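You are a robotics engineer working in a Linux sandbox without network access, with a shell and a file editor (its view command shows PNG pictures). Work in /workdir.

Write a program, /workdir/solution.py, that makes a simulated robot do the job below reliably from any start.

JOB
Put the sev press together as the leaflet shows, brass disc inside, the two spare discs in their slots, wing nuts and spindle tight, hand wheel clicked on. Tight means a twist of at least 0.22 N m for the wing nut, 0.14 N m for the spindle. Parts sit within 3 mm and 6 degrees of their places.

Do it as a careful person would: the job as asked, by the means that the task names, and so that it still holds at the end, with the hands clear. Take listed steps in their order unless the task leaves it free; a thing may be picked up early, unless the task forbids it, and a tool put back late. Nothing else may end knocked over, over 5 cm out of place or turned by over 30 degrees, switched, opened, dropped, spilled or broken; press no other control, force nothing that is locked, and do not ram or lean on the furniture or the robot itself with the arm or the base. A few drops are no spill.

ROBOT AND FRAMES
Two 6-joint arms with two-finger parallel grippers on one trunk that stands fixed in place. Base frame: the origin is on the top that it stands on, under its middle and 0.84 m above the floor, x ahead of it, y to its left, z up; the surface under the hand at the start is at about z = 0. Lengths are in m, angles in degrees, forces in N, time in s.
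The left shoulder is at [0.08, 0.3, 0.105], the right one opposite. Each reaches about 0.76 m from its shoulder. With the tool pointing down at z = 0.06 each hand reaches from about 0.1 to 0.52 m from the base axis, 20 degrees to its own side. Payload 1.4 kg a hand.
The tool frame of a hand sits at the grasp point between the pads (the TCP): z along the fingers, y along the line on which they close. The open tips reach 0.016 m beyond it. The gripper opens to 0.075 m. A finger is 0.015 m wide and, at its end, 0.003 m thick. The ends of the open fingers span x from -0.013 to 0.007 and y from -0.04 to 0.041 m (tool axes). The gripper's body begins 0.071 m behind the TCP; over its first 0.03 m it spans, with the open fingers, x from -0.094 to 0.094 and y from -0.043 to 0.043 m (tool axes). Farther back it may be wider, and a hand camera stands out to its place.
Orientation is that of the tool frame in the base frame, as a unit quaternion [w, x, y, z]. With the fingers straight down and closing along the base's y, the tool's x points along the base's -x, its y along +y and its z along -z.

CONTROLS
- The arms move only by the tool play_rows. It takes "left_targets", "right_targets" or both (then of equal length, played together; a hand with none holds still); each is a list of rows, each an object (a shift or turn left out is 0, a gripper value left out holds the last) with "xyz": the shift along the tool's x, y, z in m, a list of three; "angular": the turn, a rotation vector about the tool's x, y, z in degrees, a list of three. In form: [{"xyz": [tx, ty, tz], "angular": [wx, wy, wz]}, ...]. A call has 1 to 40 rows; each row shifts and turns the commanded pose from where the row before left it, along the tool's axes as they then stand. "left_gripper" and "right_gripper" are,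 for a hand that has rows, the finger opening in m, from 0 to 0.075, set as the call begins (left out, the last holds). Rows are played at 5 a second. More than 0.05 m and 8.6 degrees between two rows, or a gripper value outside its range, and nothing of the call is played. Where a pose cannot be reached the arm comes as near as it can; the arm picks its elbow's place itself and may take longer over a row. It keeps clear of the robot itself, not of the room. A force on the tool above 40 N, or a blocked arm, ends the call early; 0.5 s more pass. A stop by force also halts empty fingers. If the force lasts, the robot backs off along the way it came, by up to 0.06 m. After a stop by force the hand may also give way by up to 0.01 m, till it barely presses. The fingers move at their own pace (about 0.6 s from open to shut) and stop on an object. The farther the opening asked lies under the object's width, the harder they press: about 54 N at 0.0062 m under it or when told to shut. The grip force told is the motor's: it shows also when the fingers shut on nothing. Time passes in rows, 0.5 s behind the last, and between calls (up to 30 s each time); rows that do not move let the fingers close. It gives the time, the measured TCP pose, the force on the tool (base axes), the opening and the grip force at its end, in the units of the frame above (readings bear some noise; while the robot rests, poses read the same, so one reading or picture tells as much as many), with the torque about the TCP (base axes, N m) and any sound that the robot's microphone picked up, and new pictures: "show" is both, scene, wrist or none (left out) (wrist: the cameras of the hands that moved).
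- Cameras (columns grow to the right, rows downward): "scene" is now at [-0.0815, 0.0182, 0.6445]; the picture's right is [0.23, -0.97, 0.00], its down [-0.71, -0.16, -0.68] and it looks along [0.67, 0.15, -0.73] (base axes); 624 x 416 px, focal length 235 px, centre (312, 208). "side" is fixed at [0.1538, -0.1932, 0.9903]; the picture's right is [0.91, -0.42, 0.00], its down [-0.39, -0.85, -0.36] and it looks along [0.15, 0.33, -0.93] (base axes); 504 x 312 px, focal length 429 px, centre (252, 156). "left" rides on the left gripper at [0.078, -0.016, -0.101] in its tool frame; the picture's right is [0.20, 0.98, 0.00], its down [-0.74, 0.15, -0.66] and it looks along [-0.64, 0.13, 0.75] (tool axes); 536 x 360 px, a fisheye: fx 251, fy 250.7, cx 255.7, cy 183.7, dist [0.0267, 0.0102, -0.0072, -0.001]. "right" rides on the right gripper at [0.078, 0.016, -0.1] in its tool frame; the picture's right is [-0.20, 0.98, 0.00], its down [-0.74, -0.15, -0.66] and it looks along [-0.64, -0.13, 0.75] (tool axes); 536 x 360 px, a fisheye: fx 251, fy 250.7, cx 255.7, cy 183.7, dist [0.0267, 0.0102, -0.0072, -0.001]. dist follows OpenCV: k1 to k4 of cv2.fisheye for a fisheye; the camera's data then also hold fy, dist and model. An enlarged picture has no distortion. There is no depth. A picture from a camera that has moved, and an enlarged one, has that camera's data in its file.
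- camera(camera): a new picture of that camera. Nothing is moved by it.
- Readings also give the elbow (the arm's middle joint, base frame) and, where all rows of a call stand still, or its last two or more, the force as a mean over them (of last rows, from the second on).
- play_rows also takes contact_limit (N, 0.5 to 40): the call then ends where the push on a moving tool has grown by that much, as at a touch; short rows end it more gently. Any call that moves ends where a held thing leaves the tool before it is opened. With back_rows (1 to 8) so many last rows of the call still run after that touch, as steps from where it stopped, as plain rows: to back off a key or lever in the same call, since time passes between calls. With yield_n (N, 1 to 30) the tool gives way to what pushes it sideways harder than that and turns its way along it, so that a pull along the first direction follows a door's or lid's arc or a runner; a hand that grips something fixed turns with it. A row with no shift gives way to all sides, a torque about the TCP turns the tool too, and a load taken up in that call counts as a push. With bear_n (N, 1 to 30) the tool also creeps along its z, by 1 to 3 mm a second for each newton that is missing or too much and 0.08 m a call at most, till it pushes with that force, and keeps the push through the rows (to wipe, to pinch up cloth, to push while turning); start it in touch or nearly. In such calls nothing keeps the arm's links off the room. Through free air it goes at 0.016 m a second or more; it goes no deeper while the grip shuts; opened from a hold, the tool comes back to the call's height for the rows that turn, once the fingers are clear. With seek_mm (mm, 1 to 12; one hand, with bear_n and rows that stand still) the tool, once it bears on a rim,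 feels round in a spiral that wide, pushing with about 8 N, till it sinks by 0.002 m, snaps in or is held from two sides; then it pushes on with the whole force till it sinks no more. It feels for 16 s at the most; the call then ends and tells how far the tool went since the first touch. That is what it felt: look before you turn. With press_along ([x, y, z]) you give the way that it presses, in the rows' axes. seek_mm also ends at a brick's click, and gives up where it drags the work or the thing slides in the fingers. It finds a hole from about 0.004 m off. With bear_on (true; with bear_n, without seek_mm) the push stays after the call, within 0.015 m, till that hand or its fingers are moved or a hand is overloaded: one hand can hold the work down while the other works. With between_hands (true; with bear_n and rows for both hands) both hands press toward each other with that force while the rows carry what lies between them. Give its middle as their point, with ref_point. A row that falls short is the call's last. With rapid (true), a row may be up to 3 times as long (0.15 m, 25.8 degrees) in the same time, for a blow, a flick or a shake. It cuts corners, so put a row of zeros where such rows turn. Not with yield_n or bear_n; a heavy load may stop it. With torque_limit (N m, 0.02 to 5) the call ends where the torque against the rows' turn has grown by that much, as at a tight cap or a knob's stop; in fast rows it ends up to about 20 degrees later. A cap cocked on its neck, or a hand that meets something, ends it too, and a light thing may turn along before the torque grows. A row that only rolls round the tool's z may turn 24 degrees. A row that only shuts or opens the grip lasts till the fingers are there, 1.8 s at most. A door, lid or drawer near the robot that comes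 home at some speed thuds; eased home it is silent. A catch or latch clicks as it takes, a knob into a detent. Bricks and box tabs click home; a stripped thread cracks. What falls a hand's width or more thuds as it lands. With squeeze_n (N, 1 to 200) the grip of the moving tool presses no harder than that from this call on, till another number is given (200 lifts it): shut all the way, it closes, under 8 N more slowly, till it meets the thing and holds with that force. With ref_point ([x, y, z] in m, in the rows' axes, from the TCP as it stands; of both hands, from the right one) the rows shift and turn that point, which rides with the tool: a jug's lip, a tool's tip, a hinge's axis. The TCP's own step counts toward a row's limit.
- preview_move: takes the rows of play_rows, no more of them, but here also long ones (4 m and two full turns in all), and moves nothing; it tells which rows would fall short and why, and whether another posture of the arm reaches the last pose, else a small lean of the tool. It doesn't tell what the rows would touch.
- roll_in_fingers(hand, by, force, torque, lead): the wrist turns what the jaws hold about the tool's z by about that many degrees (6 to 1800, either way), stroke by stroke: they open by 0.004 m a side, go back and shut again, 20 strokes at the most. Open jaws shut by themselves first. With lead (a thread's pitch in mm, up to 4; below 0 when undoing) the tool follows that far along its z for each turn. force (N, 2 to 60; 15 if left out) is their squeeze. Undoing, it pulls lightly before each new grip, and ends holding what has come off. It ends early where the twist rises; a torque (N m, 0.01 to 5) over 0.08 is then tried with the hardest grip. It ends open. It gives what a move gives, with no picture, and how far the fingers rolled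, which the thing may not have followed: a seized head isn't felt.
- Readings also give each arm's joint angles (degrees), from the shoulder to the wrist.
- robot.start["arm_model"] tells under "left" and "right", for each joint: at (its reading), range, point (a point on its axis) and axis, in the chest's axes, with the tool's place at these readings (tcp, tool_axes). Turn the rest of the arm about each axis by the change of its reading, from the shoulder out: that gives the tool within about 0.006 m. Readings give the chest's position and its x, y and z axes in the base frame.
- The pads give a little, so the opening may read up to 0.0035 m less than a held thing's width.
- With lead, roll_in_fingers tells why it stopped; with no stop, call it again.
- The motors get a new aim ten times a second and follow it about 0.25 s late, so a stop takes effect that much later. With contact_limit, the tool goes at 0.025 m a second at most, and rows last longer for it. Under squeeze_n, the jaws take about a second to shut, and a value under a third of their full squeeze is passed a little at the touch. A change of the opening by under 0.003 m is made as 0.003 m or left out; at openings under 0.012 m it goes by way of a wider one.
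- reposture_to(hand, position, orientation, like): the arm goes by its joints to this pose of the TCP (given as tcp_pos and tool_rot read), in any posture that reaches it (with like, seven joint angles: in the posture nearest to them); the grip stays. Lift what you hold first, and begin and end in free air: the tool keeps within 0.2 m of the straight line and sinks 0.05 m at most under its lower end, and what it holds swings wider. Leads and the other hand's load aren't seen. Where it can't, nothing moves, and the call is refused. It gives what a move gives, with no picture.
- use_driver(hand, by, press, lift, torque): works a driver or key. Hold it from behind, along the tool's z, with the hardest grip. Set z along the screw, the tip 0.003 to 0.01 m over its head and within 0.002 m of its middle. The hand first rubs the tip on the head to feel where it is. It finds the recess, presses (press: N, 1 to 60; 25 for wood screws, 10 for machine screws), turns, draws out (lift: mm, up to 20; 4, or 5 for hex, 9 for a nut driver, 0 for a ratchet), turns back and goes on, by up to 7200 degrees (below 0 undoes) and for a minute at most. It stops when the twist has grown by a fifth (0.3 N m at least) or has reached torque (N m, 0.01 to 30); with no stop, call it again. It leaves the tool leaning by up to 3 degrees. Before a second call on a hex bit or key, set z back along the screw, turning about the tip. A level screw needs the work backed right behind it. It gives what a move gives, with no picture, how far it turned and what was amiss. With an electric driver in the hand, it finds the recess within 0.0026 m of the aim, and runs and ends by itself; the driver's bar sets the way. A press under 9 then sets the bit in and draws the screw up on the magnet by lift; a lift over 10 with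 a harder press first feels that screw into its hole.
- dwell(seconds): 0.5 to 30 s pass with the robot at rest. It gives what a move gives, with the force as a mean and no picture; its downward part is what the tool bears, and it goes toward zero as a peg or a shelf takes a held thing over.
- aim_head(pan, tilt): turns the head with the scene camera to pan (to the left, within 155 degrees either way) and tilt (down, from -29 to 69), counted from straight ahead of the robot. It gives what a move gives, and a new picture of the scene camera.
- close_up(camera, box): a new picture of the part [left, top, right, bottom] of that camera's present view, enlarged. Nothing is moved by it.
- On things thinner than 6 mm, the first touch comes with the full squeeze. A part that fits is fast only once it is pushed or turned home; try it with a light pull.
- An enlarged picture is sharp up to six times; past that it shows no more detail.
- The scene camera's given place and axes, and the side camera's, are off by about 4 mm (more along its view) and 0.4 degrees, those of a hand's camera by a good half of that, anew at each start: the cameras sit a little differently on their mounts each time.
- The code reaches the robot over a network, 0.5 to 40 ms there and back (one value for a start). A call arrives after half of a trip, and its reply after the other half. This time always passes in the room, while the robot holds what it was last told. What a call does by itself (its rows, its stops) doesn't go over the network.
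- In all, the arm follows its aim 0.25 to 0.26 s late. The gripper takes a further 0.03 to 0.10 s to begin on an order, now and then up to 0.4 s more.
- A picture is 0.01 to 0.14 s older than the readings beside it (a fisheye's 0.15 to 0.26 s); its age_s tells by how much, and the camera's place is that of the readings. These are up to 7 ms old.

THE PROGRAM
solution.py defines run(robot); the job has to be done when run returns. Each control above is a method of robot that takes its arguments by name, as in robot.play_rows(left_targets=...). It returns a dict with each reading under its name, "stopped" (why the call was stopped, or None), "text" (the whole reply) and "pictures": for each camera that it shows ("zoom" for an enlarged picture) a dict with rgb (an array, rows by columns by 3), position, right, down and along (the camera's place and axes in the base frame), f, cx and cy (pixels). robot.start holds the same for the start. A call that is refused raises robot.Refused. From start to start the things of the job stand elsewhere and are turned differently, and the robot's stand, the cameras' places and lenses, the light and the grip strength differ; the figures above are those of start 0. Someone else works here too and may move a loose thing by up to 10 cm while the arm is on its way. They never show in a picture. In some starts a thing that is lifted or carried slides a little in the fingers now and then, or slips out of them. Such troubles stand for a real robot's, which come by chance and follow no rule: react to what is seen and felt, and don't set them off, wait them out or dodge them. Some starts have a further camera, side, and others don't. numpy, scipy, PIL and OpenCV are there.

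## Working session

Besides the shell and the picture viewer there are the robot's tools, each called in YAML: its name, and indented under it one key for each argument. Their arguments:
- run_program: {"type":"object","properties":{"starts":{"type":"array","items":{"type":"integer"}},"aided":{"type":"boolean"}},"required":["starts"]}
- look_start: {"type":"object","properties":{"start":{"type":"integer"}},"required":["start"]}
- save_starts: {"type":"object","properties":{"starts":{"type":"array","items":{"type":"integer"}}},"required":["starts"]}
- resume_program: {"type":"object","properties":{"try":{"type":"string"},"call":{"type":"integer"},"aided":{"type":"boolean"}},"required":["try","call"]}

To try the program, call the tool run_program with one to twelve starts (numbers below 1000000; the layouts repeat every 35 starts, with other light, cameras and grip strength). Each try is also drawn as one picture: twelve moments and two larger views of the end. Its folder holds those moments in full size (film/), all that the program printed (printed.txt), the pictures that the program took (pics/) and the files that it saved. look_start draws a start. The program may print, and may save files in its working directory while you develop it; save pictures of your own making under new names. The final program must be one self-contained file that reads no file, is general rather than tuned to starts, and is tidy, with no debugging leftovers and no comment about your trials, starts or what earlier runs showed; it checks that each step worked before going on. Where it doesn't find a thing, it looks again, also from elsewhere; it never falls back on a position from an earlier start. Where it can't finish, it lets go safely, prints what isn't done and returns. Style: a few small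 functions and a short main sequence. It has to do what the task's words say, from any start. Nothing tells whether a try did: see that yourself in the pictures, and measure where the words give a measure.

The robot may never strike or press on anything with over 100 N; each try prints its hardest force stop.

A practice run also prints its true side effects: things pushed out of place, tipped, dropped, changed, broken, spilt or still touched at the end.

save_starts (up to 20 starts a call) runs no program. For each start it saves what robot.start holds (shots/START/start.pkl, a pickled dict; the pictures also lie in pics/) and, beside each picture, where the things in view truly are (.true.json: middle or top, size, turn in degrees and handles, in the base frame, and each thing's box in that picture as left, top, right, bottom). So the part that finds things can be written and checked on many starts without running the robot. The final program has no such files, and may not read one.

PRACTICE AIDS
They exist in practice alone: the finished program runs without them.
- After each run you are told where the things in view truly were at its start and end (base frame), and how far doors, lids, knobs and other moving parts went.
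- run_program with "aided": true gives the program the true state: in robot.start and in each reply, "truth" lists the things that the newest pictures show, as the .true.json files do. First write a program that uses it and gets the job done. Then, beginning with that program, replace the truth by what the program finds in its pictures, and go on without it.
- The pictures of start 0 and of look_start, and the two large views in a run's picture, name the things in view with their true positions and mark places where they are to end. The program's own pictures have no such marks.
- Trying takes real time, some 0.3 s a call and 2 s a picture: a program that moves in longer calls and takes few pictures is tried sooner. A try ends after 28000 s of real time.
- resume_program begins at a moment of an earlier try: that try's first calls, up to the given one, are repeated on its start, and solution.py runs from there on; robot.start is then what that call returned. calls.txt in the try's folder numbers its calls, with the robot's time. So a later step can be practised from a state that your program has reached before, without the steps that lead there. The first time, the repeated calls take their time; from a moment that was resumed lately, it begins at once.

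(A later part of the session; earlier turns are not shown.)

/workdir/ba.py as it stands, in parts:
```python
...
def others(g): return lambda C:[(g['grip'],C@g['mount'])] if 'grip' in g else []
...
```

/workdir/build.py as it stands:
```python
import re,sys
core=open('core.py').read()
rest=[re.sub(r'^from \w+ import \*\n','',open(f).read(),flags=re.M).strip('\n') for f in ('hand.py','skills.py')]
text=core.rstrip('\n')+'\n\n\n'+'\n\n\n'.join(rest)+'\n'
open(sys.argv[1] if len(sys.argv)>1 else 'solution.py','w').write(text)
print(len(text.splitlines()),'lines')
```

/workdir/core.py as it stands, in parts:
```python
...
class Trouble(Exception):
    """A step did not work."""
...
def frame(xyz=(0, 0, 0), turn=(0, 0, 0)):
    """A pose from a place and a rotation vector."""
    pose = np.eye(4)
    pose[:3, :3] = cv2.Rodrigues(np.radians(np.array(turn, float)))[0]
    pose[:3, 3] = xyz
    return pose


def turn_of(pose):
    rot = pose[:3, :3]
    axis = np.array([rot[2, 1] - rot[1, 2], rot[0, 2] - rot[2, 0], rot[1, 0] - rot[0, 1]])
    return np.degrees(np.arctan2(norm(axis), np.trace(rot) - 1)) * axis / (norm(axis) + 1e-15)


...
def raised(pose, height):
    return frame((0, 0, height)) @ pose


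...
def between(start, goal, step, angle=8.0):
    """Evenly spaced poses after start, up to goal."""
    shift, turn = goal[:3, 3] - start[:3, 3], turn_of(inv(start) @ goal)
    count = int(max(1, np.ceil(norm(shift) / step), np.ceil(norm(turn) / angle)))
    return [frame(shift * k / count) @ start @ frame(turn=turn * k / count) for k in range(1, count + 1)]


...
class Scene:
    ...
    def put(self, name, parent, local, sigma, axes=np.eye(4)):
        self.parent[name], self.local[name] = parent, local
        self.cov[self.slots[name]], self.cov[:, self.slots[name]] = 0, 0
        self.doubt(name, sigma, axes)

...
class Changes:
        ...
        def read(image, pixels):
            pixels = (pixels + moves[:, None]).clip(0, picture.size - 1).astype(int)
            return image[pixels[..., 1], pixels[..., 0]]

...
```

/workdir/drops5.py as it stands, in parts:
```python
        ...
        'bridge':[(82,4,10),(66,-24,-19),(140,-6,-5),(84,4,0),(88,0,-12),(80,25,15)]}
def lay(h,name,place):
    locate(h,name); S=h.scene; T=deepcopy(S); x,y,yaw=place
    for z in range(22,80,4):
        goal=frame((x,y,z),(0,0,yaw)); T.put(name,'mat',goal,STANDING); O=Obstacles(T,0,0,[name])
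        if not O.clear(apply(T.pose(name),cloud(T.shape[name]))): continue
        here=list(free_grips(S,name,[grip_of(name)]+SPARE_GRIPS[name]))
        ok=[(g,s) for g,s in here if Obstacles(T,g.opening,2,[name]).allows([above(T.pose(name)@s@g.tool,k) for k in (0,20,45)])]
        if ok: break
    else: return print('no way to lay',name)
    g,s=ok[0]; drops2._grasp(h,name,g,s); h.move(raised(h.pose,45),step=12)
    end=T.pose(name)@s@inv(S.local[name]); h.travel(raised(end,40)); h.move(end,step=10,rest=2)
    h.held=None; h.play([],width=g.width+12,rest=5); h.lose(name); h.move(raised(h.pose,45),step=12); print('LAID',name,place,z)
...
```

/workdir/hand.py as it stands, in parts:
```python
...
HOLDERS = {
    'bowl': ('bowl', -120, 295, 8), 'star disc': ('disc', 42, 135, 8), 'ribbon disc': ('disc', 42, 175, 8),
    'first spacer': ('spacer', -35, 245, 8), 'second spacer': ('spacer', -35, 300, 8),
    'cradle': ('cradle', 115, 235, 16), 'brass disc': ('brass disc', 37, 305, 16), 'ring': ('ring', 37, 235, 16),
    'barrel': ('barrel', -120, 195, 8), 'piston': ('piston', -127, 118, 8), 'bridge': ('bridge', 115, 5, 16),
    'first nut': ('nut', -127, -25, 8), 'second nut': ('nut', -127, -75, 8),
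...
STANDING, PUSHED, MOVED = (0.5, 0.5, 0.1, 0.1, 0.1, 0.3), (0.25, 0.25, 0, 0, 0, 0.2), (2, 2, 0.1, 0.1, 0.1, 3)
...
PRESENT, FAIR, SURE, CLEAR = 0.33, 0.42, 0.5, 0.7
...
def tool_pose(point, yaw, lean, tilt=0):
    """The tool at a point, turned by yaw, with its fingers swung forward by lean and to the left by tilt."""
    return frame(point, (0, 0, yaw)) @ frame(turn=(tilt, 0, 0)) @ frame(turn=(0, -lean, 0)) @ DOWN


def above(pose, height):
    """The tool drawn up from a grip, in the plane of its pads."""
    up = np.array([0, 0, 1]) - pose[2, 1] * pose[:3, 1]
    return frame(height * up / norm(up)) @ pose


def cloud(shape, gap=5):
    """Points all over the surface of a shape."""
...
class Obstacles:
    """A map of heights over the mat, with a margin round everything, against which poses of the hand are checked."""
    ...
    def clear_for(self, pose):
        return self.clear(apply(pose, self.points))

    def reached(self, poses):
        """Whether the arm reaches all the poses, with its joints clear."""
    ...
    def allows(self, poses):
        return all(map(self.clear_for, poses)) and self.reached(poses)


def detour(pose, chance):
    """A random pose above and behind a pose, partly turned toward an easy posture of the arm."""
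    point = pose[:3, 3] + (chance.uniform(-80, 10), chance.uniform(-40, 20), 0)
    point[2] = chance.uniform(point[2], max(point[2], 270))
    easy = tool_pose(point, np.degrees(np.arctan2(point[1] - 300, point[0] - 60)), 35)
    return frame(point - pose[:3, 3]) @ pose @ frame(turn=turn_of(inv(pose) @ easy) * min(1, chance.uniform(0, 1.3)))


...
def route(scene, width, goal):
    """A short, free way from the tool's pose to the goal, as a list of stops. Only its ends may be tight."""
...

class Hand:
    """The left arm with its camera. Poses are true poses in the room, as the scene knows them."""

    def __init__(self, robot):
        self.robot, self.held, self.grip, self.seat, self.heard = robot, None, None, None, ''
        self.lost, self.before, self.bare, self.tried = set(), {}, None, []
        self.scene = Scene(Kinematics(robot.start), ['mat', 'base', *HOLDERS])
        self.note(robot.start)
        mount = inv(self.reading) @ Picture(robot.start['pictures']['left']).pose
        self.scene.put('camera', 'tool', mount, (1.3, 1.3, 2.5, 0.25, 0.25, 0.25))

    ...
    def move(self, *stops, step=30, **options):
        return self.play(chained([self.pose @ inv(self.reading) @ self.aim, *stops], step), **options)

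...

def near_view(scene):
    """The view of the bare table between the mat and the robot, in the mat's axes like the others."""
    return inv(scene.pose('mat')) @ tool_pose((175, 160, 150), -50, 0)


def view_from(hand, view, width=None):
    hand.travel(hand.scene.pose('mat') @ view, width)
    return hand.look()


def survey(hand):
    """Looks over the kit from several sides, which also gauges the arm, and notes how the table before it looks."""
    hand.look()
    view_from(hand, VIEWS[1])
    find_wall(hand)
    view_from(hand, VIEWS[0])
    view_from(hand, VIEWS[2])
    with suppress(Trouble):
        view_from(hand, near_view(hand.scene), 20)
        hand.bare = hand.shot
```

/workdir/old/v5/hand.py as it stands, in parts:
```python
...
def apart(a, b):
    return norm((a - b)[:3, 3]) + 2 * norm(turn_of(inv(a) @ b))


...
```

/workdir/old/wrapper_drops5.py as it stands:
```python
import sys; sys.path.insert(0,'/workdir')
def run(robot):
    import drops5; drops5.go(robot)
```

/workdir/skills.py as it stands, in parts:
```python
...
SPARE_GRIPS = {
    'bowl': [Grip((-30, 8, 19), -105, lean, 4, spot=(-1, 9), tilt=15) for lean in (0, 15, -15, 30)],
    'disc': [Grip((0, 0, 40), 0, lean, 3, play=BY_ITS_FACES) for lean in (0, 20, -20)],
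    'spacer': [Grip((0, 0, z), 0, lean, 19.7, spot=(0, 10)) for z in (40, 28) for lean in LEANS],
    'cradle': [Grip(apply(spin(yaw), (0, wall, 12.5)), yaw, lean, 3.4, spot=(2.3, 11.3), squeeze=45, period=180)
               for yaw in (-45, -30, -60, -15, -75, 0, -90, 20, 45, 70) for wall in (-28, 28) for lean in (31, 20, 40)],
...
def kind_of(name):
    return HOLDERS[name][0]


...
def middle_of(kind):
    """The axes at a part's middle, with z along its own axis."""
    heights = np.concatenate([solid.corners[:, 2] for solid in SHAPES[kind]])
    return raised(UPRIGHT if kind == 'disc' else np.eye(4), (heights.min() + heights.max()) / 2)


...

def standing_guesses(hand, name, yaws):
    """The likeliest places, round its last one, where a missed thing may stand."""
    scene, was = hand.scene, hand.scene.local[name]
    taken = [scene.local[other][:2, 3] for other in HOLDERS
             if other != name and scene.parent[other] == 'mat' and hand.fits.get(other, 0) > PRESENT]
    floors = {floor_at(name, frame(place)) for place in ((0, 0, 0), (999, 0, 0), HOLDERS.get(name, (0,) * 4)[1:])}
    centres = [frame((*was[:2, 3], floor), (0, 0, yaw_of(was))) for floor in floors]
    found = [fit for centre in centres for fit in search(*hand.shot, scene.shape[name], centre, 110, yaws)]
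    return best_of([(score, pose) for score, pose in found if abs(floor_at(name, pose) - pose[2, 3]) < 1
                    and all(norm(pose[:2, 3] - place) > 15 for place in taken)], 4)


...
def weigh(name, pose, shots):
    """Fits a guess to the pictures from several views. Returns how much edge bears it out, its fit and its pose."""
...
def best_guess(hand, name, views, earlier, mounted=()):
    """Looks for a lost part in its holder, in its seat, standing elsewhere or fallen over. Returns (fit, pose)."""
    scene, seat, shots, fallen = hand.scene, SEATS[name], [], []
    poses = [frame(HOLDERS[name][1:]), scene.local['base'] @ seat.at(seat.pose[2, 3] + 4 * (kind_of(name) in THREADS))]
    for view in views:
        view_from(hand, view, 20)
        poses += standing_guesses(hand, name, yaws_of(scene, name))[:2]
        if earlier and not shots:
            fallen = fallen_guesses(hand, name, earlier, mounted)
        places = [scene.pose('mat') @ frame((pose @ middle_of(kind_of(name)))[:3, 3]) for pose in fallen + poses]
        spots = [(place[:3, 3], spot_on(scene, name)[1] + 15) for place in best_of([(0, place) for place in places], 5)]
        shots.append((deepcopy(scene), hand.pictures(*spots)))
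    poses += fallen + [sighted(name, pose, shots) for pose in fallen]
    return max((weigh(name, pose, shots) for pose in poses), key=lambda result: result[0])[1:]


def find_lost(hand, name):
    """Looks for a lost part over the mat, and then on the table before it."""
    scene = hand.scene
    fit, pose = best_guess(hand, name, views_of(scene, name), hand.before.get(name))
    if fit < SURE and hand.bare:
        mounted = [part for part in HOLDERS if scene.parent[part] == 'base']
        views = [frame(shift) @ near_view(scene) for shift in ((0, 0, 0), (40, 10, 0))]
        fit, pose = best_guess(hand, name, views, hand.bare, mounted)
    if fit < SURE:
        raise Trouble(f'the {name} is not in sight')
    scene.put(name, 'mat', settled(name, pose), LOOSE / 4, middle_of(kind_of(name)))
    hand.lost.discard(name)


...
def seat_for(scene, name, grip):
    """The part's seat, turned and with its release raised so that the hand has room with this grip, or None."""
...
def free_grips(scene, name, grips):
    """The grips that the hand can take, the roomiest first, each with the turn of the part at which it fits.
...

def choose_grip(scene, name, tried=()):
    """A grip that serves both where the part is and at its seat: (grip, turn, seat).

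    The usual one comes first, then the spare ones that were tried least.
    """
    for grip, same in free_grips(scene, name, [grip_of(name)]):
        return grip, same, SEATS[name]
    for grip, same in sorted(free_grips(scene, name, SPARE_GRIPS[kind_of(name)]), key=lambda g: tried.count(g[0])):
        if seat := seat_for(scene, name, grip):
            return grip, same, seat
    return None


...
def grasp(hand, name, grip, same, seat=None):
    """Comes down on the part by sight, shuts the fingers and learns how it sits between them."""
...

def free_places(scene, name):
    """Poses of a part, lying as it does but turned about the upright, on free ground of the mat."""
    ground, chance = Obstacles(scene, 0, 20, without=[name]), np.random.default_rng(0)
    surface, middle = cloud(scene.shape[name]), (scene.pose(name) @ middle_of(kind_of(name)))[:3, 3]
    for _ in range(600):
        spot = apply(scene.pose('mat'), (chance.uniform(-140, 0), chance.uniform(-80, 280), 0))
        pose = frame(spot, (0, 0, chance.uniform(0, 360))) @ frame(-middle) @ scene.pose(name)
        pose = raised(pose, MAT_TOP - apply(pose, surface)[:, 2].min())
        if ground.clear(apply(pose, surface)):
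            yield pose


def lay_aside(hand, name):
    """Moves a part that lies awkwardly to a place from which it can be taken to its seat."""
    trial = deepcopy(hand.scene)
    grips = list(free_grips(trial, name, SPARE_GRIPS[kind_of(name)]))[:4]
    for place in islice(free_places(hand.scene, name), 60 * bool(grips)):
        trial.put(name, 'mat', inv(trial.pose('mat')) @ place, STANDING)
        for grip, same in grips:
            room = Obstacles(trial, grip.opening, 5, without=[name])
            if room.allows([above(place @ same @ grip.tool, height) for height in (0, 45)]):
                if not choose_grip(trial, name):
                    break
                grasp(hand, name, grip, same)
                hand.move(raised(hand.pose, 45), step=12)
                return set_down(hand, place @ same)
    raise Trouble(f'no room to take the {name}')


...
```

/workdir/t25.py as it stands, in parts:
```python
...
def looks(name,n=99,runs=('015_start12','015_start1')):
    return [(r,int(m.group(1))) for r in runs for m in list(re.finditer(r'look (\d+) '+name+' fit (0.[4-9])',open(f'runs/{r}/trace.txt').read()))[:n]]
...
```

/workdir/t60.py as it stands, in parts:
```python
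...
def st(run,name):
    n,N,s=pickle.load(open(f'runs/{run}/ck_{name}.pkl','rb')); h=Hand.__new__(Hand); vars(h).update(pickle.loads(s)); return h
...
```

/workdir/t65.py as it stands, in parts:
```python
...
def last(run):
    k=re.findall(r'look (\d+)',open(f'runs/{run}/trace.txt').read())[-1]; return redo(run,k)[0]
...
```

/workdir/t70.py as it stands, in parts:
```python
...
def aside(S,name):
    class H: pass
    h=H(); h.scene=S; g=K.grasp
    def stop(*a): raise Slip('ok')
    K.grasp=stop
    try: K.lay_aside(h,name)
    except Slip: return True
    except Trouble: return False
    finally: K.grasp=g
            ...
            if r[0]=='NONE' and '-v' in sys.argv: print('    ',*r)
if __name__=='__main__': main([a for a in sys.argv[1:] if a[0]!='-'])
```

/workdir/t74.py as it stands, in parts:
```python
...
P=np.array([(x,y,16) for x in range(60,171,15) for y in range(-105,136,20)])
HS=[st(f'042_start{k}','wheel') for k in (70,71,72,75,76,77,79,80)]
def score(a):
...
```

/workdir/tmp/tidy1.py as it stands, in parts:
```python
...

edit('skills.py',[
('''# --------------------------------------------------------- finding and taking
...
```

```bash
cd /workdir && python - <<'E'
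def swap(path,*pairs):
    s=open(path).read()
    for a,b in pairs:
        assert s.count(a)==1,(path,a,s.count(a)); s=s.replace(a,b)
    open(path,'w').write(s)
swap('hand.py',
("set(), {}, None, []","set(), {}, [], []"),
('''def near_view(scene):
    """The view of the bare table between the mat and the robot, in the mat's axes like the others."""
    return inv(scene.pose('mat')) @ tool_pose((175, 160, 150), -50, 0)
''','''def outer_views(scene):
    """The views of the ground behind the press and of the table before the mat, in the mat's axes like the others."""
    return tool_pose((85, 120, 125), -35, 15), inv(scene.pose('mat')) @ tool_pose((175, 160, 150), -50, 0)
'''),
('''and notes how the table before it looks."""''','''and notes how the ground round it looks."""'''),
('''    with suppress(Trouble):
        view_from(hand, near_view(hand.scene), 20)
        hand.bare = hand.shot
''','''    for view in outer_views(hand.scene):
        with suppress(Trouble):
            view_from(hand, view, 20)
            hand.bare.append((view, hand.shot))
'''))
swap('skills.py',
('''def standing_guesses(hand, name, yaws):''','''def in_plate(scene, name, pose):
    """Whether a guess has a part's foot inside the base's plate, whose edges are easily taken for the part's."""
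    x, y, z = (inv(scene.local['base']) @ pose)[:3, 3]
    return name != 'base' and -62 < x < 46 and abs(y) < 82 and z < 18


def standing_guesses(hand, name, yaws):'''),
('''                    and all(norm(pose[:2, 3] - place) > 15 for place in taken)], 4)''',
 '''                    and not in_plate(scene, name, pose) and all(norm(pose[:2, 3] - place) > 15 for place in taken)], 4)'''),
('''    return max((weigh(name, pose, shots) for pose in poses), key=lambda result: result[0])[1:]
''','''    weighed = [weigh(name, pose, shots) for pose in poses]
    return max(weighed, key=lambda result: (not in_plate(scene, name, result[2]), result[0]))[1:]
'''),
('''    """Looks for a lost part over the mat, and then on the table before it."""
    scene = hand.scene
''','''    """Looks for a lost part over the mat, then behind the press, and then on the table before the mat."""
    scene = hand.scene
    mounted = [part for part in HOLDERS if scene.parent[part] == 'base']
'''),
('''    if fit < SURE and hand.bare:
        mounted = [part for part in HOLDERS if scene.parent[part] == 'base']
        views = [frame(shift) @ near_view(scene) for shift in ((0, 0, 0), (40, 10, 0))]
        fit, pose = best_guess(hand, name, views, hand.bare, mounted)
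''','''    for view, earlier in hand.bare:
        if fit < SURE:
            fit, pose = best_guess(hand, name, [view, frame((40, 10, 0)) @ view], earlier, mounted)
'''),
('''def free_places(scene, name):
    """Poses of a part, lying as it does but turned about the upright, on free ground of the mat."""
    ground, chance = Obstacles(scene, 0, 20, without=[name]), np.random.default_rng(0)
    surface, middle = cloud(scene.shape[name]), (scene.pose(name) @ middle_of(kind_of(name)))[:3, 3]
''','''def levelled(pose):
    """The pose that a part takes on level ground: one that only leans stands up again."""
    axis = pose[:3, 2] * np.sign(pose[2, 2])
    return frame(turn=np.degrees(np.cross(axis, (0, 0, 1)))) @ pose if axis[2] > 0.9 else pose


def free_places(scene, name):
    """Poses of a part, lying as it does but turned about the upright, on free ground of the mat."""
    ground, chance = Obstacles(scene, 0, 20, without=[name]), np.random.default_rng(0)
    surface, lying = cloud(scene.shape[name]), levelled(scene.pose(name))
    middle = (lying @ middle_of(kind_of(name)))[:3, 3]
'''),
("@ frame(-middle) @ scene.pose(name)\n","@ frame(-middle) @ lying\n"),
('''    grips = list(free_grips(trial, name, SPARE_GRIPS[kind_of(name)]))[:4]
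''','''    grips = spare_grips(trial, name, hand.tried)[:4]
'''),
('''                grasp(hand, name, grip, same)
                hand.move(raised(hand.pose, 45), step=12)
''','''                hand.tried.append(grip)
                grasp(hand, name, grip, same)
                hand.move(raised(hand.pose, 45), step=12)
'''),
('''def choose_grip(scene, name, tried=()):
    """A grip that serves both where the part is and at its seat: (grip, turn, seat).

    The usual one comes first, then the spare ones that were tried least.
    """
''','''def spare_grips(scene, name, tried):
    """The free spare grips, first those that were tried least."""
    return sorted(free_grips(scene, name, SPARE_GRIPS[kind_of(name)]), key=lambda free: tried.count(free[0]))


def choose_grip(scene, name, tried=()):
    """A grip that serves both where the part is and at its seat, the usual one if it does: (grip, turn, seat)."""
'''),
('''sorted(free_grips(scene, name, SPARE_GRIPS[kind_of(name)]), key=lambda g: tried.count(g[0])):''','''spare_grips(scene, name, tried):'''))
E
awk 'length>120 {print FILENAME": "FNR}' skills.py hand.py; grep -n near_view *.py | grep -v "^solution\|^t[0-9]"; sed -i 's/h=H(); h.scene=S;/h=H(); h.scene=S; h.tried=[];/' t70.py
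cat > t75.py <<'E'
from t70 import *
from t65 import last
def way(S,goal,w):
    try: return len(route(S,w,goal))
    except Trouble: return 0
if __name__=='__main__':
  for k in (4,5):
    h=last(f'047_start{k}'); S=h.scene; print(k,S.local['bridge'][:3,3],turn_of(S.local['bridge']))
    for g,same in spare_grips(S,'bridge',[]):
        i=SPARE_GRIPS['bridge'].index(g); print('  ',i,'lean',(20,35,5,50,-10)[i//12],'yaw',-90+15*(i%12),'way',way(S,above(S.pose('bridge')@same@g.tool,45),g.opening),'seat',bool(seat_for(S,'bridge',g)))
  for k in range(70,82):
    for name in ('bowl','bridge'):
        S=st(f'042_start{k}',name).scene; V=outer_views(S)[0]
        print(k,name,[way(S,S.pose('mat')@frame(s)@V,20) for s in ((0,0,0),(40,10,0))],[Obstacles(S,20,20).allows([S.pose('mat')@frame(s)@V]) for s in ((0,0,0),(40,10,0))],end='; ')
    print()
E
export OMP_NUM_THREADS=1 OPENBLAS_NUM_THREADS=1; time timeout 550 python t75.py
```

```text
4 [-0.16  0.15 25.02] [-84.46 148.93  -8.01]
   32 lean 5 yaw 30 way 3 seat False
   58 lean -10 yaw 60 way 3 seat False
5 [-0.92  0.29 26.85] [-86.25 148.37  -8.86]
   21 lean 35 yaw 45 way 0 seat False
   56 lean -10 yaw 30 way 3 seat False
   57 lean -10 yaw 45 way 3 seat False
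   58 lean -10 yaw 60 way 3 seat False
   22 lean 35 yaw 60 way 3 seat False
   31 lean 5 yaw 15 way 3 seat False
70 bowl [3, 3] [True, True]; 70 bridge [3, 3] [True, True]; 
71 bowl [3, 3] [True, True]; 71 bridge [3, 3] [True, True]; 
72 bowl [3, 3] [True, True]; 72 bridge [3, 3] [True, True]; 
73 bowl [3, 3] [True, True]; 73 bridge [3, 3] [True, True]; 
74 bowl [3, 3] [True, True]; 74 bridge [3, 3] [True, True]; 
75 bowl [3, 3] [True, True]; 75 bridge [3, 3] [True, True]; 
76 bowl [3, 3] [True, True]; 76 bridge [3, 3] [True, True]; 
77 bowl [3, 3] [True, True]; 77 bridge [3, 3] [True, True]; 
78 bowl [3, 3] [True, True]; 78 bridge [3, 3] [True, True]; 
79 bowl [3, 3] [True, True]; 79 bridge [3, 3] [True, True]; 
80 bowl [3, 3] [True, True]; 80 bridge [3, 3] [True, True]; 
81 bowl [3, 3] [True, True]; 81 bridge [3, 3] [True, True]; 
real	0m28.691s
user	0m27.745s
sys	0m0.470s
```

```bash
cd /workdir && cat > t76.py <<'E'
from t75 import *
def goals(S):
    out=[]
    for place in islice(free_places(S,'bridge'),60):
        T=place@inv(S.local['bridge']); R=deepcopy(S); R.put('bridge','mat',inv(S.pose('mat'))@place,STANDING)
        if Obstacles(R,42,5,['bridge']).allows([above(T,k) for k in (0,45)]) and choose_grip(R,'bridge'): out.append(raised(T,45))
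        if len(out)==4: break
    return out
def job(k):
    S=last(f'047_start{k}').scene; r=[]
    for G in goals(S):
        t=time.time(); r.append((G[:3,3].round(0).tolist(),way(S,G,25),round(time.time()-t)))
    return k,r
if __name__=='__main__':
    with Pool(2) as p:
        for r in p.map(job,(4,5)): print(r)
E
export OMP_NUM_THREADS=1 OPENBLAS_NUM_THREADS=1; timeout 280 python t76.py
python - <<'E'
s=open('/workdir/hand.py').read()
a=s[s.index('def detour('):s.index('class Hand:')]
b='''def detour(pose, chance, swerve):
    """A random pose above, behind and up to swerve left of a pose, partly turned toward an easy posture of the arm."""
    point = pose[:3, 3] + (chance.uniform(-80, 10), chance.uniform(-40, swerve), 0)
    point[2] = chance.uniform(point[2], max(point[2], 270))
    easy = tool_pose(point, np.degrees(np.arctan2(point[1] - 300, point[0] - 60)), 35)
    return frame(point - pose[:3, 3]) @ pose @ frame(turn=turn_of(inv(pose) @ easy) * min(1, chance.uniform(0, 1.3)))


def ways_between(start, goal, swerve):
    """Ways from one pose to another, as lists of stops, the shortest first."""
    chance = np.random.default_rng(0)
    ways = [[start, raised(start, a), raised(goal, b), goal] for a in (0, 40, 80, 120) for b in (0, 40, 80, 120)]
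    ways += [[start, detour(start, chance, swerve), detour(goal, chance, swerve), goal] for _ in range(300)]
    return sorted(ways, key=lambda stops: sum(map(apart, stops, stops[1:])))


def chained(stops, step):
    return [pose for a, b in zip(stops, stops[1:]) if apart(a, b) > 0.01 for pose in between(a, b, step)]


def route(scene, width, goal):
    """A short, free way from the tool's pose to the goal, as a list of stops. Only its ends may be tight."""
    start = scene.pose('tool')
    for swerve, (margin, end_margin) in product((20, 200), ((20, 5), (12, 3), (6, 0))):
        wide, tight = Obstacles(scene, width, margin), Obstacles(scene, width, end_margin)
        for stops in ways_between(start, goal, swerve):
            poses = chained(stops, 12)
            ends = [min(apart(pose, start), apart(pose, goal)) for pose in poses]
            if (all((wide if end > 70 else tight).clear_for(pose) for pose, end in zip(poses, ends) if end > 15)
                    and wide.reached([pose for pose, end in zip(poses, ends) if end > 15])):
                return stops[1:]
    raise Trouble('no free way')


'''
open('/workdir/hand.py','w').write(s.replace(a,b))
E
timeout 280 python t76.py
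```

```text
(4, [([231.0, 278.0, 78.0], 0, 5), ([246.0, 293.0, 78.0], 0, 5), ([249.0, 223.0, 78.0], 0, 5), ([251.0, 214.0, 78.0], 0, 5)])
(5, [([206.0, 270.0, 80.0], 3, 4), ([224.0, 284.0, 80.0], 0, 5), ([216.0, 276.0, 80.0], 3, 4), ([213.0, 235.0, 80.0], 3, 4)])
(4, [([231.0, 278.0, 78.0], 3, 5), ([246.0, 293.0, 78.0], 3, 5), ([249.0, 223.0, 78.0], 3, 5), ([251.0, 214.0, 78.0], 3, 5)])
(5, [([206.0, 270.0, 80.0], 3, 4), ([224.0, 284.0, 80.0], 3, 5), ([216.0, 276.0, 80.0], 3, 4), ([213.0, 235.0, 80.0], 3, 4)])
```

```bash
cd /workdir && sed -i "s/^def lay(h,name,place):/del PLACES['cradle']\ndef lay(h,name,place):/" drops5.py && python -c "import drops5" && cp old/wrapper_drops5.py solution.py
```

```text
(no output)
```

run_program:
  starts: [2,3,4,5]
  aided: true

```text
start 2: the program ran to its end; ended at 580 s after 473 calls; force stops 0; side effects: none; picture: runs/048_start2/film.png
truly, at the start (base frame, m): press base middle [0.354, 0.172, 0.092], turned -84.0 degrees; catch bowl middle [0.211, 0.453, 0.021], turned -84.0 degrees; black spacer middle [0.294, 0.468, 0.033], turned -84.0 degrees; black spacer middle [0.3, 0.413, 0.033], turned -84.0 degrees; disc cradle middle [0.451, 0.419, 0.026], turned -84.0 degrees; brass sev disc middle [0.366, 0.48, 0.018], turned -84.0 degrees; steel star disc middle [0.389, 0.312, 0.033], turned -174.0 degrees; copper ribbon disc middle [0.385, 0.352, 0.033], turned -174.0 degrees; red sealing ring middle [0.373, 0.411, 0.018], turned -84.0 degrees; brass barrel middle [0.221, 0.354, 0.043], turned -84.0 degrees; piston middle [0.223, 0.277, 0.035], turned -84.0 degrees; top bridge middle [0.476, 0.191, 0.025], turned -84.0 degrees; wing nut middle [0.238, 0.135, 0.018], turned 6.0 degrees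; wing nut middle [0.244, 0.085, 0.018], turned 6.0 degrees; spindle middle [0.307, 0.353, 0.039], turned -84.0 degrees; black hand wheel middle [0.231, 0.201, 0.02], turned -84.0 degrees
truly, at the end (base frame, m): press base middle [0.354, 0.172, 0.092], turned -84.0 degrees; catch bowl middle [0.362, 0.173, 0.035], turned 137.0 degrees; black spacer middle [0.356, 0.235, 0.047], turned -125.0 degrees; black spacer middle [0.369, 0.111, 0.047], turned -104.0 degrees; disc cradle middle [0.363, 0.173, 0.081], turned -84.0 degrees; brass sev disc middle [0.363, 0.173, 0.079], turned 107.0 degrees; steel star disc middle [0.31, 0.199, 0.048], turned 96.0 degrees; copper ribbon disc middle [0.317, 0.135, 0.048], turned 97.0 degrees; red sealing ring middle [0.363, 0.174, 0.083], turned -172.0 degrees; brass barrel middle [0.362, 0.173, 0.119], turned -104.0 degrees; piston middle [0.363, 0.173, 0.108], turned -132.0 degrees; top bridge middle [0.51, 0.184, 0.02], turned -86.0 degrees; wing nut middle [0.239, 0.134, 0.018], turned 6.0 degrees; wing nut middle [0.244, 0.085, 0.018], turned 6.0 degrees; spindle middle [0.307, 0.353, 0.039], turned -84.0 degrees; black hand wheel middle [0.231, 0.201, 0.02], turned -84.0 degrees
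LAID bridge (140, -6, -5) 22
 found [148 -7 26] tilt 21 #464 L87 227s
bridge: no room to take the bridge
bridge: no room to take the bridge
bridge: no room to take the bridge
bridge: no room to take the bridge
bridge: no room to take the bridge
FAILED bridge
  true [([510, 184, 20], 22)] est [526 182 25]

start 3: the program ran to its end; ended at 775 s after 604 calls; force stops 0; side effects: none; picture: runs/048_start3/film.png
truly, at the start (base frame, m): press base middle [0.35, 0.063, 0.092], turned -89.0 degrees; catch bowl middle [0.231, 0.355, 0.021], turned -89.0 degrees; black spacer middle [0.316, 0.362, 0.033], turned -89.0 degrees; black spacer middle [0.317, 0.307, 0.033], turned -89.0 degrees; disc cradle middle [0.467, 0.301, 0.026], turned -89.0 degrees; brass sev disc middle [0.388, 0.369, 0.018], turned -89.0 degrees; steel star disc middle [0.397, 0.199, 0.033], turned -179.0 degrees; copper ribbon disc middle [0.396, 0.239, 0.033], turned -179.0 degrees; red sealing ring middle [0.389, 0.299, 0.018], turned -89.0 degrees; brass barrel middle [0.233, 0.255, 0.043], turned -89.0 degrees; piston middle [0.228, 0.178, 0.035], turned -89.0 degrees; top bridge middle [0.473, 0.071, 0.025], turned -89.0 degrees; wing nut middle [0.232, 0.035, 0.018], turned 1.0 degrees; wing nut middle [0.233, -0.015, 0.018], turned 1.0 degrees; spindle middle [0.319, 0.247, 0.039], turned -89.0 degrees; black hand wheel middle [0.23, 0.102, 0.02], turned -89.0 degrees
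truly, at the end (base frame, m): press base middle [0.35, 0.063, 0.092], turned -89.0 degrees; catch bowl middle [0.36, 0.063, 0.035], turned 132.0 degrees; black spacer middle [0.356, 0.124, 0.047], turned -109.0 degrees; black spacer middle [0.36, 0.001, 0.047], turned -140.0 degrees; disc cradle middle [0.358, 0.062, 0.081], turned -89.0 degrees; brass sev disc middle [0.359, 0.063, 0.079], turned 102.0 degrees; steel star disc middle [0.308, 0.092, 0.047], turned 91.0 degrees; copper ribbon disc middle [0.31, 0.028, 0.048], turned 91.0 degrees; red sealing ring middle [0.358, 0.063, 0.083], turned 180.0 degrees; brass barrel middle [0.358, 0.063, 0.119], turned -133.0 degrees; piston middle [0.359, 0.063, 0.108], turned -159.0 degrees; top bridge middle [0.359, 0.063, 0.164], turned 91.0 degrees; wing nut middle [0.232, 0.035, 0.018], turned 1.0 degrees; wing nut middle [0.233, -0.015, 0.018], turned 1.0 degrees; spindle middle [0.319, 0.247, 0.039], turned -89.0 degrees; black hand wheel middle [0.23, 0.102, 0.02], turned -89.0 degrees
first spacer: it has slipped from the fingers
 found [-36 245 33] tilt 0 #166 L35 4s
LAID bridge (84, 4, 0) 22
 found [80 6 22] tilt 12 #488 L93 264s
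 spare 58 point [0 0 14] None
  true [([439, 71, 22], 12)] est [445 63 22]
bridge: it has slipped from the fingers
 found [-137 215 17] tilt 0 #565 L105 80s
OK bridge

start 4: the program ran to its end; ended at 650 s after 552 calls; force stops 0; side effects: none; picture: runs/048_start4/film.png
truly, at the start (base frame, m): press base middle [0.368, 0.077, 0.092], turned -84.0 degrees; catch bowl middle [0.228, 0.36, 0.021], turned -84.0 degrees; black spacer middle [0.312, 0.373, 0.033], turned -84.0 degrees; black spacer middle [0.317, 0.318, 0.033], turned -84.0 degrees; disc cradle middle [0.467, 0.323, 0.026], turned -84.0 degrees; brass sev disc middle [0.383, 0.385, 0.018], turned -84.0 degrees; steel star disc middle [0.405, 0.216, 0.033], turned -174.0 degrees; copper ribbon disc middle [0.401, 0.256, 0.033], turned -174.0 degrees; red sealing ring middle [0.39, 0.315, 0.018], turned -84.0 degrees; brass barrel middle [0.238, 0.26, 0.043], turned -84.0 degrees; piston middle [0.238, 0.183, 0.035], turned -84.0 degrees; top bridge middle [0.49, 0.094, 0.025], turned -84.0 degrees; wing nut middle [0.252, 0.041, 0.018], turned 6.0 degrees; wing nut middle [0.257, -0.009, 0.018], turned 6.0 degrees; spindle middle [0.323, 0.259, 0.039], turned -84.0 degrees; black hand wheel middle [0.246, 0.107, 0.02], turned -84.0 degrees
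truly, at the end (base frame, m): press base middle [0.368, 0.077, 0.092], turned -84.0 degrees; catch bowl middle [0.376, 0.08, 0.035], turned 135.0 degrees; black spacer middle [0.371, 0.14, 0.047], turned -113.0 degrees; black spacer middle [0.383, 0.016, 0.047], turned -104.0 degrees; disc cradle middle [0.376, 0.078, 0.081], turned -84.0 degrees; brass sev disc middle [0.376, 0.078, 0.079], turned 105.0 degrees; steel star disc middle [0.324, 0.103, 0.047], turned 96.0 degrees; copper ribbon disc middle [0.331, 0.041, 0.048], turned 96.0 degrees; red sealing ring middle [0.377, 0.078, 0.083], turned -178.0 degrees; brass barrel middle [0.376, 0.079, 0.119], turned -114.0 degrees; piston middle [0.377, 0.079, 0.108], turned -115.0 degrees; top bridge middle [0.377, 0.077, 0.164], turned 96.0 degrees; wing nut middle [0.252, 0.041, 0.018], turned 6.0 degrees; wing nut middle [0.257, -0.009, 0.018], turned 6.0 degrees; spindle middle [0.323, 0.259, 0.039], turned -84.0 degrees; black hand wheel middle [0.246, 0.107, 0.02], turned -84.0 degrees
LAID bridge (88, 0, -12) 22
 found [85 1 23] tilt 13 #465 L87 251s
 spare 58 point [0 0 14] None
  true [([461, 87, 23], 13)] est [472 90 22]
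OK bridge

start 5: the program ran to its end; ended at 551 s after 518 calls; force stops 0; side effects: none; picture: runs/048_start5/film.png
truly, at the start (base frame, m): press base middle [0.351, 0.071, 0.092], turned -83.0 degrees; catch bowl middle [0.203, 0.349, 0.021], turned -83.0 degrees; black spacer middle [0.287, 0.365, 0.033], turned -83.0 degrees; black spacer middle [0.294, 0.31, 0.033], turned -83.0 degrees; disc cradle middle [0.444, 0.319, 0.026], turned -83.0 degrees; brass sev disc middle [0.358, 0.379, 0.018], turned -83.0 degrees; steel star disc middle [0.384, 0.211, 0.033], turned -173.0 degrees; copper ribbon disc middle [0.379, 0.251, 0.033], turned -173.0 degrees; red sealing ring middle [0.366, 0.31, 0.018], turned -83.0 degrees; brass barrel middle [0.216, 0.25, 0.043], turned -83.0 degrees; piston middle [0.218, 0.173, 0.035], turned -83.0 degrees; top bridge middle [0.473, 0.091, 0.025], turned -83.0 degrees; wing nut middle [0.237, 0.031, 0.018], turned 7.0 degrees; wing nut middle [0.243, -0.019, 0.018], turned 7.0 degrees; spindle middle [0.301, 0.251, 0.039], turned -83.0 degrees; black hand wheel middle [0.228, 0.097, 0.02], turned -83.0 degrees
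truly, at the end (base frame, m): press base middle [0.351, 0.071, 0.092], turned -83.0 degrees; catch bowl middle [0.36, 0.073, 0.035], turned 137.0 degrees; black spacer middle [0.352, 0.133, 0.047], turned -116.0 degrees; black spacer middle [0.368, 0.01, 0.047], turned -113.0 degrees; disc cradle middle [0.36, 0.072, 0.081], turned -83.0 degrees; brass sev disc middle [0.36, 0.072, 0.079], turned 107.0 degrees; steel star disc middle [0.307, 0.095, 0.048], turned 97.0 degrees; copper ribbon disc middle [0.315, 0.033, 0.048], turned 97.0 degrees; red sealing ring middle [0.361, 0.072, 0.083], turned -176.0 degrees; brass barrel middle [0.36, 0.072, 0.119], turned -113.0 degrees; piston middle [0.361, 0.072, 0.108], turned -132.0 degrees; top bridge middle [0.36, 0.071, 0.164], turned -83.0 degrees; wing nut middle [0.237, 0.031, 0.018], turned 7.0 degrees; wing nut middle [0.243, -0.019, 0.018], turned 7.0 degrees; spindle middle [0.301, 0.251, 0.039], turned -83.0 degrees; black hand wheel middle [0.228, 0.097, 0.02], turned -83.0 degrees
STOP 316 out of reach
LAID bridge (80, 25, 15) 22
 found [79 25 22] tilt 10 #440 L84 99s
 spare 58 point [0 0 14] None
  true [([434, 106, 22], 11)] est [444 111 21]
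OK bridge
```

```bash
cd /workdir && cp old/sol_v11.py solution.py; grep -n "^#316 " -B5 -A5 runs/048_start5/trace.txt | cut -c1-190; echo; grep -n "RAISED" -B7 -A2 runs/048_start3/trace.txt | cut -c1-190 | tail -11; echo; for k in 2 3 4 5; do sed -n 1,14p runs/048_start$k/trace.txt | grep "^#" | tail -2 | cut -c1-150; sed -n 4,7p runs/048_start$k/looks.txt | cut -c1-230; done
```

```text
248-#311 t273 approach n1 ring [0.5 0.3 94.1 15.2 -0.2 0.0] miss [0.6 -0.6 2.2] w4.2/17 F[-0.4 0.8 -0.2] Tz0.03   
249-#312 t274 approach n1 ring [0.2 0.9 91.2 15.4 -0.2 0.1] miss [0.1 -0.0 -1.6] w4.2/18 F[0.1 -1.2 0.4] Tz0.04   
250-#313 t274 dip n1 ring [0.9 -0.9 93.1 15.1 -0.3 0.2] miss [0.9 1.4 1.8] w4.2/18 F[-1.6 1.9 -0.3] Tz0.03   
251-#314 t275 release n1 ring [1.7 -0.5 93.7 14.9 -0.5 0.3] miss [0.7 0.5 0.6] w4.2/17 F[3.4 -2.1 0.3] Tz0.02   
252-#315 t276 release n0 tool [-1.3 17.4 112.9 3.6 164.7 22.3] miss  w12.2/0 F[0.6 -1.3 0.7] Tz-0.02   
253:#316 t277 release n4 tool [-1.7 15.7 128.3 3.6 164.5 22.0] miss [-0.9 4.8 -8.7] w12.2/0 F[-1.0 0.0 -0.4] Tz-0.04 out of reach  
254-   look 62 check_seat ring fit 0.37 base 0.57 at [0.0 0.4 80.7 0.2 -1.2 -0.1] 
255-===== barrel 318 real 390
256-#319 t281 travel n12 tool [-99.7 139.6 181.1 29.6 167.1 -2.5] miss [0.2 -0.5 1.2] w20.2/0 F[0.8 -0.3 0.1] Tz0.0   
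257-   look 63 view_from barrel fit 0.78 base 0.58 at [-119.3 195.4 7.9 -0.0 -0.0 -0.0] 
258-#321 t283 travel n3 tool [-124.2 193.2 117.8 14.2 162.1 -2.8] miss [-1.8 -2.9 -0.7] w67.0/0 F[0.0 -0.8 0.0] Tz-0.01   

--
400-   look 100 grasp bridge fit 0.67 base 0.00 at [-135.7 213.0 7.4 0.2 -0.4 -31.7] 
401-#534 t625 approach n1 tool [-135.7 208.7 38.8 -108.2 114.7 26.0] miss [0.6 -0.1 0.4] w41.6/0 F[0.7 -0.7 0.8] Tz-0.02   
402-#535 t626 approach n1 tool [-136.1 208.8 35.7 -108.4 114.5 26.1] miss [0.0 0.1 -0.2] w41.6/0 F[0.6 0.3 1.3] Tz0.02   
403-#536 t626 approach n1 tool [-135.8 209.0 34.4 -108.5 114.4 26.1] miss [0.4 0.3 -0.2] w41.6/0 F[0.7 -1.9 0.0] Tz0.02   
404-#537 t628 grasp n0 tool [-136.1 209.0 34.4 -108.5 114.5 26.3] miss  w25.4/29 F[-1.0 -0.2 -0.7] Tz-0.03   
405-   look 101 grasp bridge fit 0.73 base 0.00 at [-135.6 213.0 8.0 -0.0 0.6 148.9] inhand [-0.1 -0.0 -0.0 -0.4 0.8 0.1]
406-#540 t630 bring n4 bridge [-137.4 213.9 50.1 0.8 0.3 148.9] miss [-1.2 0.9 -2.9] w25.4/28 F[0.6 -0.7 -2.8] Tz-0.01   
407:#541 t642 travel n22 tool [-134.1 191.9 118.2 -77.0 132.3 19.6] miss [-137.9 184.0 -95.8] w10.6/0 F[-1.0 1.2 -1.2] Tz0.02 RAISED stopped in row 4 (left hand): the held thing left the too
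408-#542 t645 travel n11 tool [-99.7 141.2 178.8 29.6 167.2 -1.9] miss [-0.2 0.8 -1.1] w20.2/0 F[-0.5 0.6 -1.2] Tz0.02   
409-   look 102 view_from bridge fit 0.13 base 0.60 at [-131.3 196.1 7.9 -0.1 -0.1 121.7] 

#22 t25 approach n1 tool [-101.6 266.6 40.0 52.4 -166.0 -21.6] miss [0.6 0.8 0.8] w20.0/0 F[-0.8 -1.3 -0.1] Tz0.07   
#23 t25 approach n1 tool [-102.0 266.7 37.0 52.3 -165.8 -21.6] miss [0.2 0.4 0.0] w20.0/0 F[0.4 -1.0 -0.6] Tz0.03   
look 4 view_from t=8 d=[-1.17 -1.37  0.44 -0.36 -0.05  0.02] basse:69 brige:67 crale:74 firut:69 matat:98 ribsc:72 secut:74 spile:74 stasc:72 wheel:93
look 5 view_from t=12 d=[ 1.05 -1.92 -0.19 -0.06  0.08  0.32] basse:58 brige:66 crale:75 matat:86 ribsc:63 rinng:91 stasc:87
look 6 view_from t=17 d=[-0.28  0.59 -0.12 -0.84 -0.32  0.1 ] barel:83 basse:71 brasc:77 brige:67 crale:59 firut:74 firer:78 matat:84 pison:78 ribsc:62 rinng:71 secut:68 spile:81 stasc:66 wheel:89
look 7 view_from t=19 d=[ 0.41 -0.37 -0.18  0.01 -0.2   0.16] barel:78 basse:65 bowwl:70 brasc:81 brige:54 crale:56 firut:72 firer:78 matat:81 pison:70 ribsc:67 rinng:84 secut:71 secer:74 spile:72 stasc:41 wheel:88
#22 t23 approach n1 tool [-102.9 265.2 39.2 53.0 -165.6 -22.0] miss [0.5 -0.6 -0.4] w20.3/0 F[0.4 0.2 -0.8] Tz0.03   
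#23 t24 approach n1 tool [-104.3 266.5 36.1 53.0 -165.6 -22.1] miss [-0.9 0.5 -0.4] w20.3/0 F[-0.2 -0.4 0.0] Tz0.06   
look 4 view_from t=8 d=[ 1.94  1.26  0.67 -0.11  0.53  0.26] basse:68 brige:69 crale:66 firut:66 matat:92 ribsc:56 secut:68 spile:66 stasc:68 wheel:88
look 5 view_from t=12 d=[ 1.05  1.3  -0.46 -0.13 -0.17  0.28] basse:69 brige:68 crale:73 matat:86 ribsc:58 rinng:97 stasc:77
look 6 view_from t=16 d=[-0.79 -0.13  0.41  0.17 -0.23 -0.05] barel:85 basse:69 bowwl:68 brasc:72 brige:61 crale:57 firut:72 firer:65 matat:75 pison:82 ribsc:59 rinng:66 secut:65 secer:64 spile:78 stasc:61 wheel:82
look 7 view_from t=18 d=[ 0.7   0.   -0.46  0.08  0.1   0.21] barel:80 basse:66 bowwl:68 brasc:80 brige:55 crale:54 firut:68 firer:74 matat:80 pison:66 ribsc:59 rinng:64 secut:68 secer:70 spile:71 stasc:43 wheel:85
#21 t23 grasp n3 tool [-103.0 264.2 46.8 52.9 -165.9 -22.0] miss [-1.1 0.9 0.5] w19.6/0 F[-0.4 -0.1 0.4] Tz0.01   
#24 t24 approach n1 tool [-102.9 265.2 38.4 53.0 -166.1 -21.9] miss [0.7 -0.3 -1.0] w19.6/0 F[0.7 -0.1 0.3] Tz-0.01   
look 4 view_from t=8 d=[-0.51  1.05  0.07 -0.43  0.12  0.15] basse:67 brige:72 crale:63 firut:68 matat:95 ribsc:63 secut:63 stasc:66 wheel:83
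look 5 view_from t=12 d=[ 0.39 -0.5   0.07 -0.07  0.    0.09] basse:71 brige:68 crale:73 matat:87 ribsc:61 stasc:70
look 6 view_from t=16 d=[-0.93 -0.17  0.32 -0.04 -0.35  0.08] barel:75 basse:70 bowwl:68 brasc:76 brige:55 crale:57 firer:65 matat:83 pison:79 ribsc:63 rinng:68 secer:68 spile:67 stasc:54 wheel:88
look 7 view_from t=18 d=[ 0.25 -0.07 -0.26  0.14  0.11  0.02] barel:75 basse:61 bowwl:64 brasc:80 brige:61 crale:53 firut:75 firer:72 matat:82 pison:70 ribsc:58 rinng:67 secut:64 secer:70 spile:62 stasc:30 wheel:85
#22 t24 approach n1 tool [-102.4 264.4 39.4 53.1 -166.1 -21.9] miss [1.2 -0.9 0.3] w19.7/0 F[0.9 -0.1 1.1] Tz0.03   
#23 t24 approach n1 tool [-103.7 265.7 36.5 53.1 -166.0 -21.7] miss [-0.3 -0.1 -0.0] w19.7/0 F[0.0 -0.6 0.5] Tz0.03   
look 4 view_from t=8 d=[ 0.57  0.47  0.46 -0.26  0.2  -0.01] basse:67 brige:69 crale:63 firut:64 matat:95 ribsc:62 secut:64 stasc:66 wheel:91
look 5 view_from t=12 d=[ 0.7  -0.23 -0.22 -0.16 -0.19  0.09] basse:62 brige:66 crale:71 matat:88 ribsc:59 rinng:98 stasc:74
look 6 view_from t=16 d=[-0.79 -0.14  0.46 -0.08 -0.44 -0.04] barel:83 basse:75 bowwl:75 brasc:74 brige:58 crale:55 firut:72 firer:63 matat:79 pison:80 ribsc:58 rinng:67 secut:62 secer:61 spile:76 stasc:50 wheel:79
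look 7 view_from t=18 d=[ 0.24  0.09 -0.55  0.   -0.03  0.06] barel:78 basse:62 bowwl:68 brasc:80 brige:59 crale:52 firut:68 firer:69 matat:81 pison:66 ribsc:57 rinng:68 secut:62 secer:63 spile:64 stasc:34 wheel:78
```

```bash
cd /workdir && python build.py && cp solution.py old/sol_v12.py && for f in core hand skills; do cp $f.py old/${f}_v12.py; done && awk 'length>120 {print "long", FNR}' solution.py; python - <<'E'
import ast,re,builtins
src=open('/workdir/solution.py').read(); tree=ast.parse(src)
defs=[n.name for n in ast.walk(tree) if isinstance(n,(ast.FunctionDef,ast.ClassDef))]
print('unused',[d for d in defs if len(re.findall(r'\b'+d+r'\b',src))<2])
bound=set(defs)|set(dir(builtins))|{n.id for n in ast.walk(tree) if isinstance(n,ast.Name) and isinstance(n.ctx,ast.Store)}|{n.arg for n in ast.walk(tree) if isinstance(n,ast.arg)}|{(a.asname or a.name) for n in ast.walk(tree) if isinstance(n,(ast.Import,ast.ImportFrom)) for a in n.names}|{n.name for n in ast.walk(tree) if isinstance(n,ast.ExceptHandler)}
print('undefined',{n.id for n in ast.walk(tree) if isinstance(n,ast.Name) and n.id not in bound}); print('file io',re.findall(r'open\(|pickle|imread|sys\.path|truth',src))
E
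diff old/sol_v11.py solution.py | grep -c '^[<>]'; head -16 solution.py
```

```text
1674 lines
unused []
undefined set()
file io []
95
"""Puts the sev press together with the left arm, guided by its hand camera.

Lengths are in mm and angles in degrees. Every part has a model of its edges.
One Kalman filter fits these models to the pictures; it tracks the parts
together with the errors of the joint readings and of the camera's mount.
"""
from contextlib import suppress
from copy import copy, deepcopy
from itertools import islice, product

import cv2
import numpy as np
from numpy.linalg import inv, norm
from scipy.spatial import ConvexHull
```

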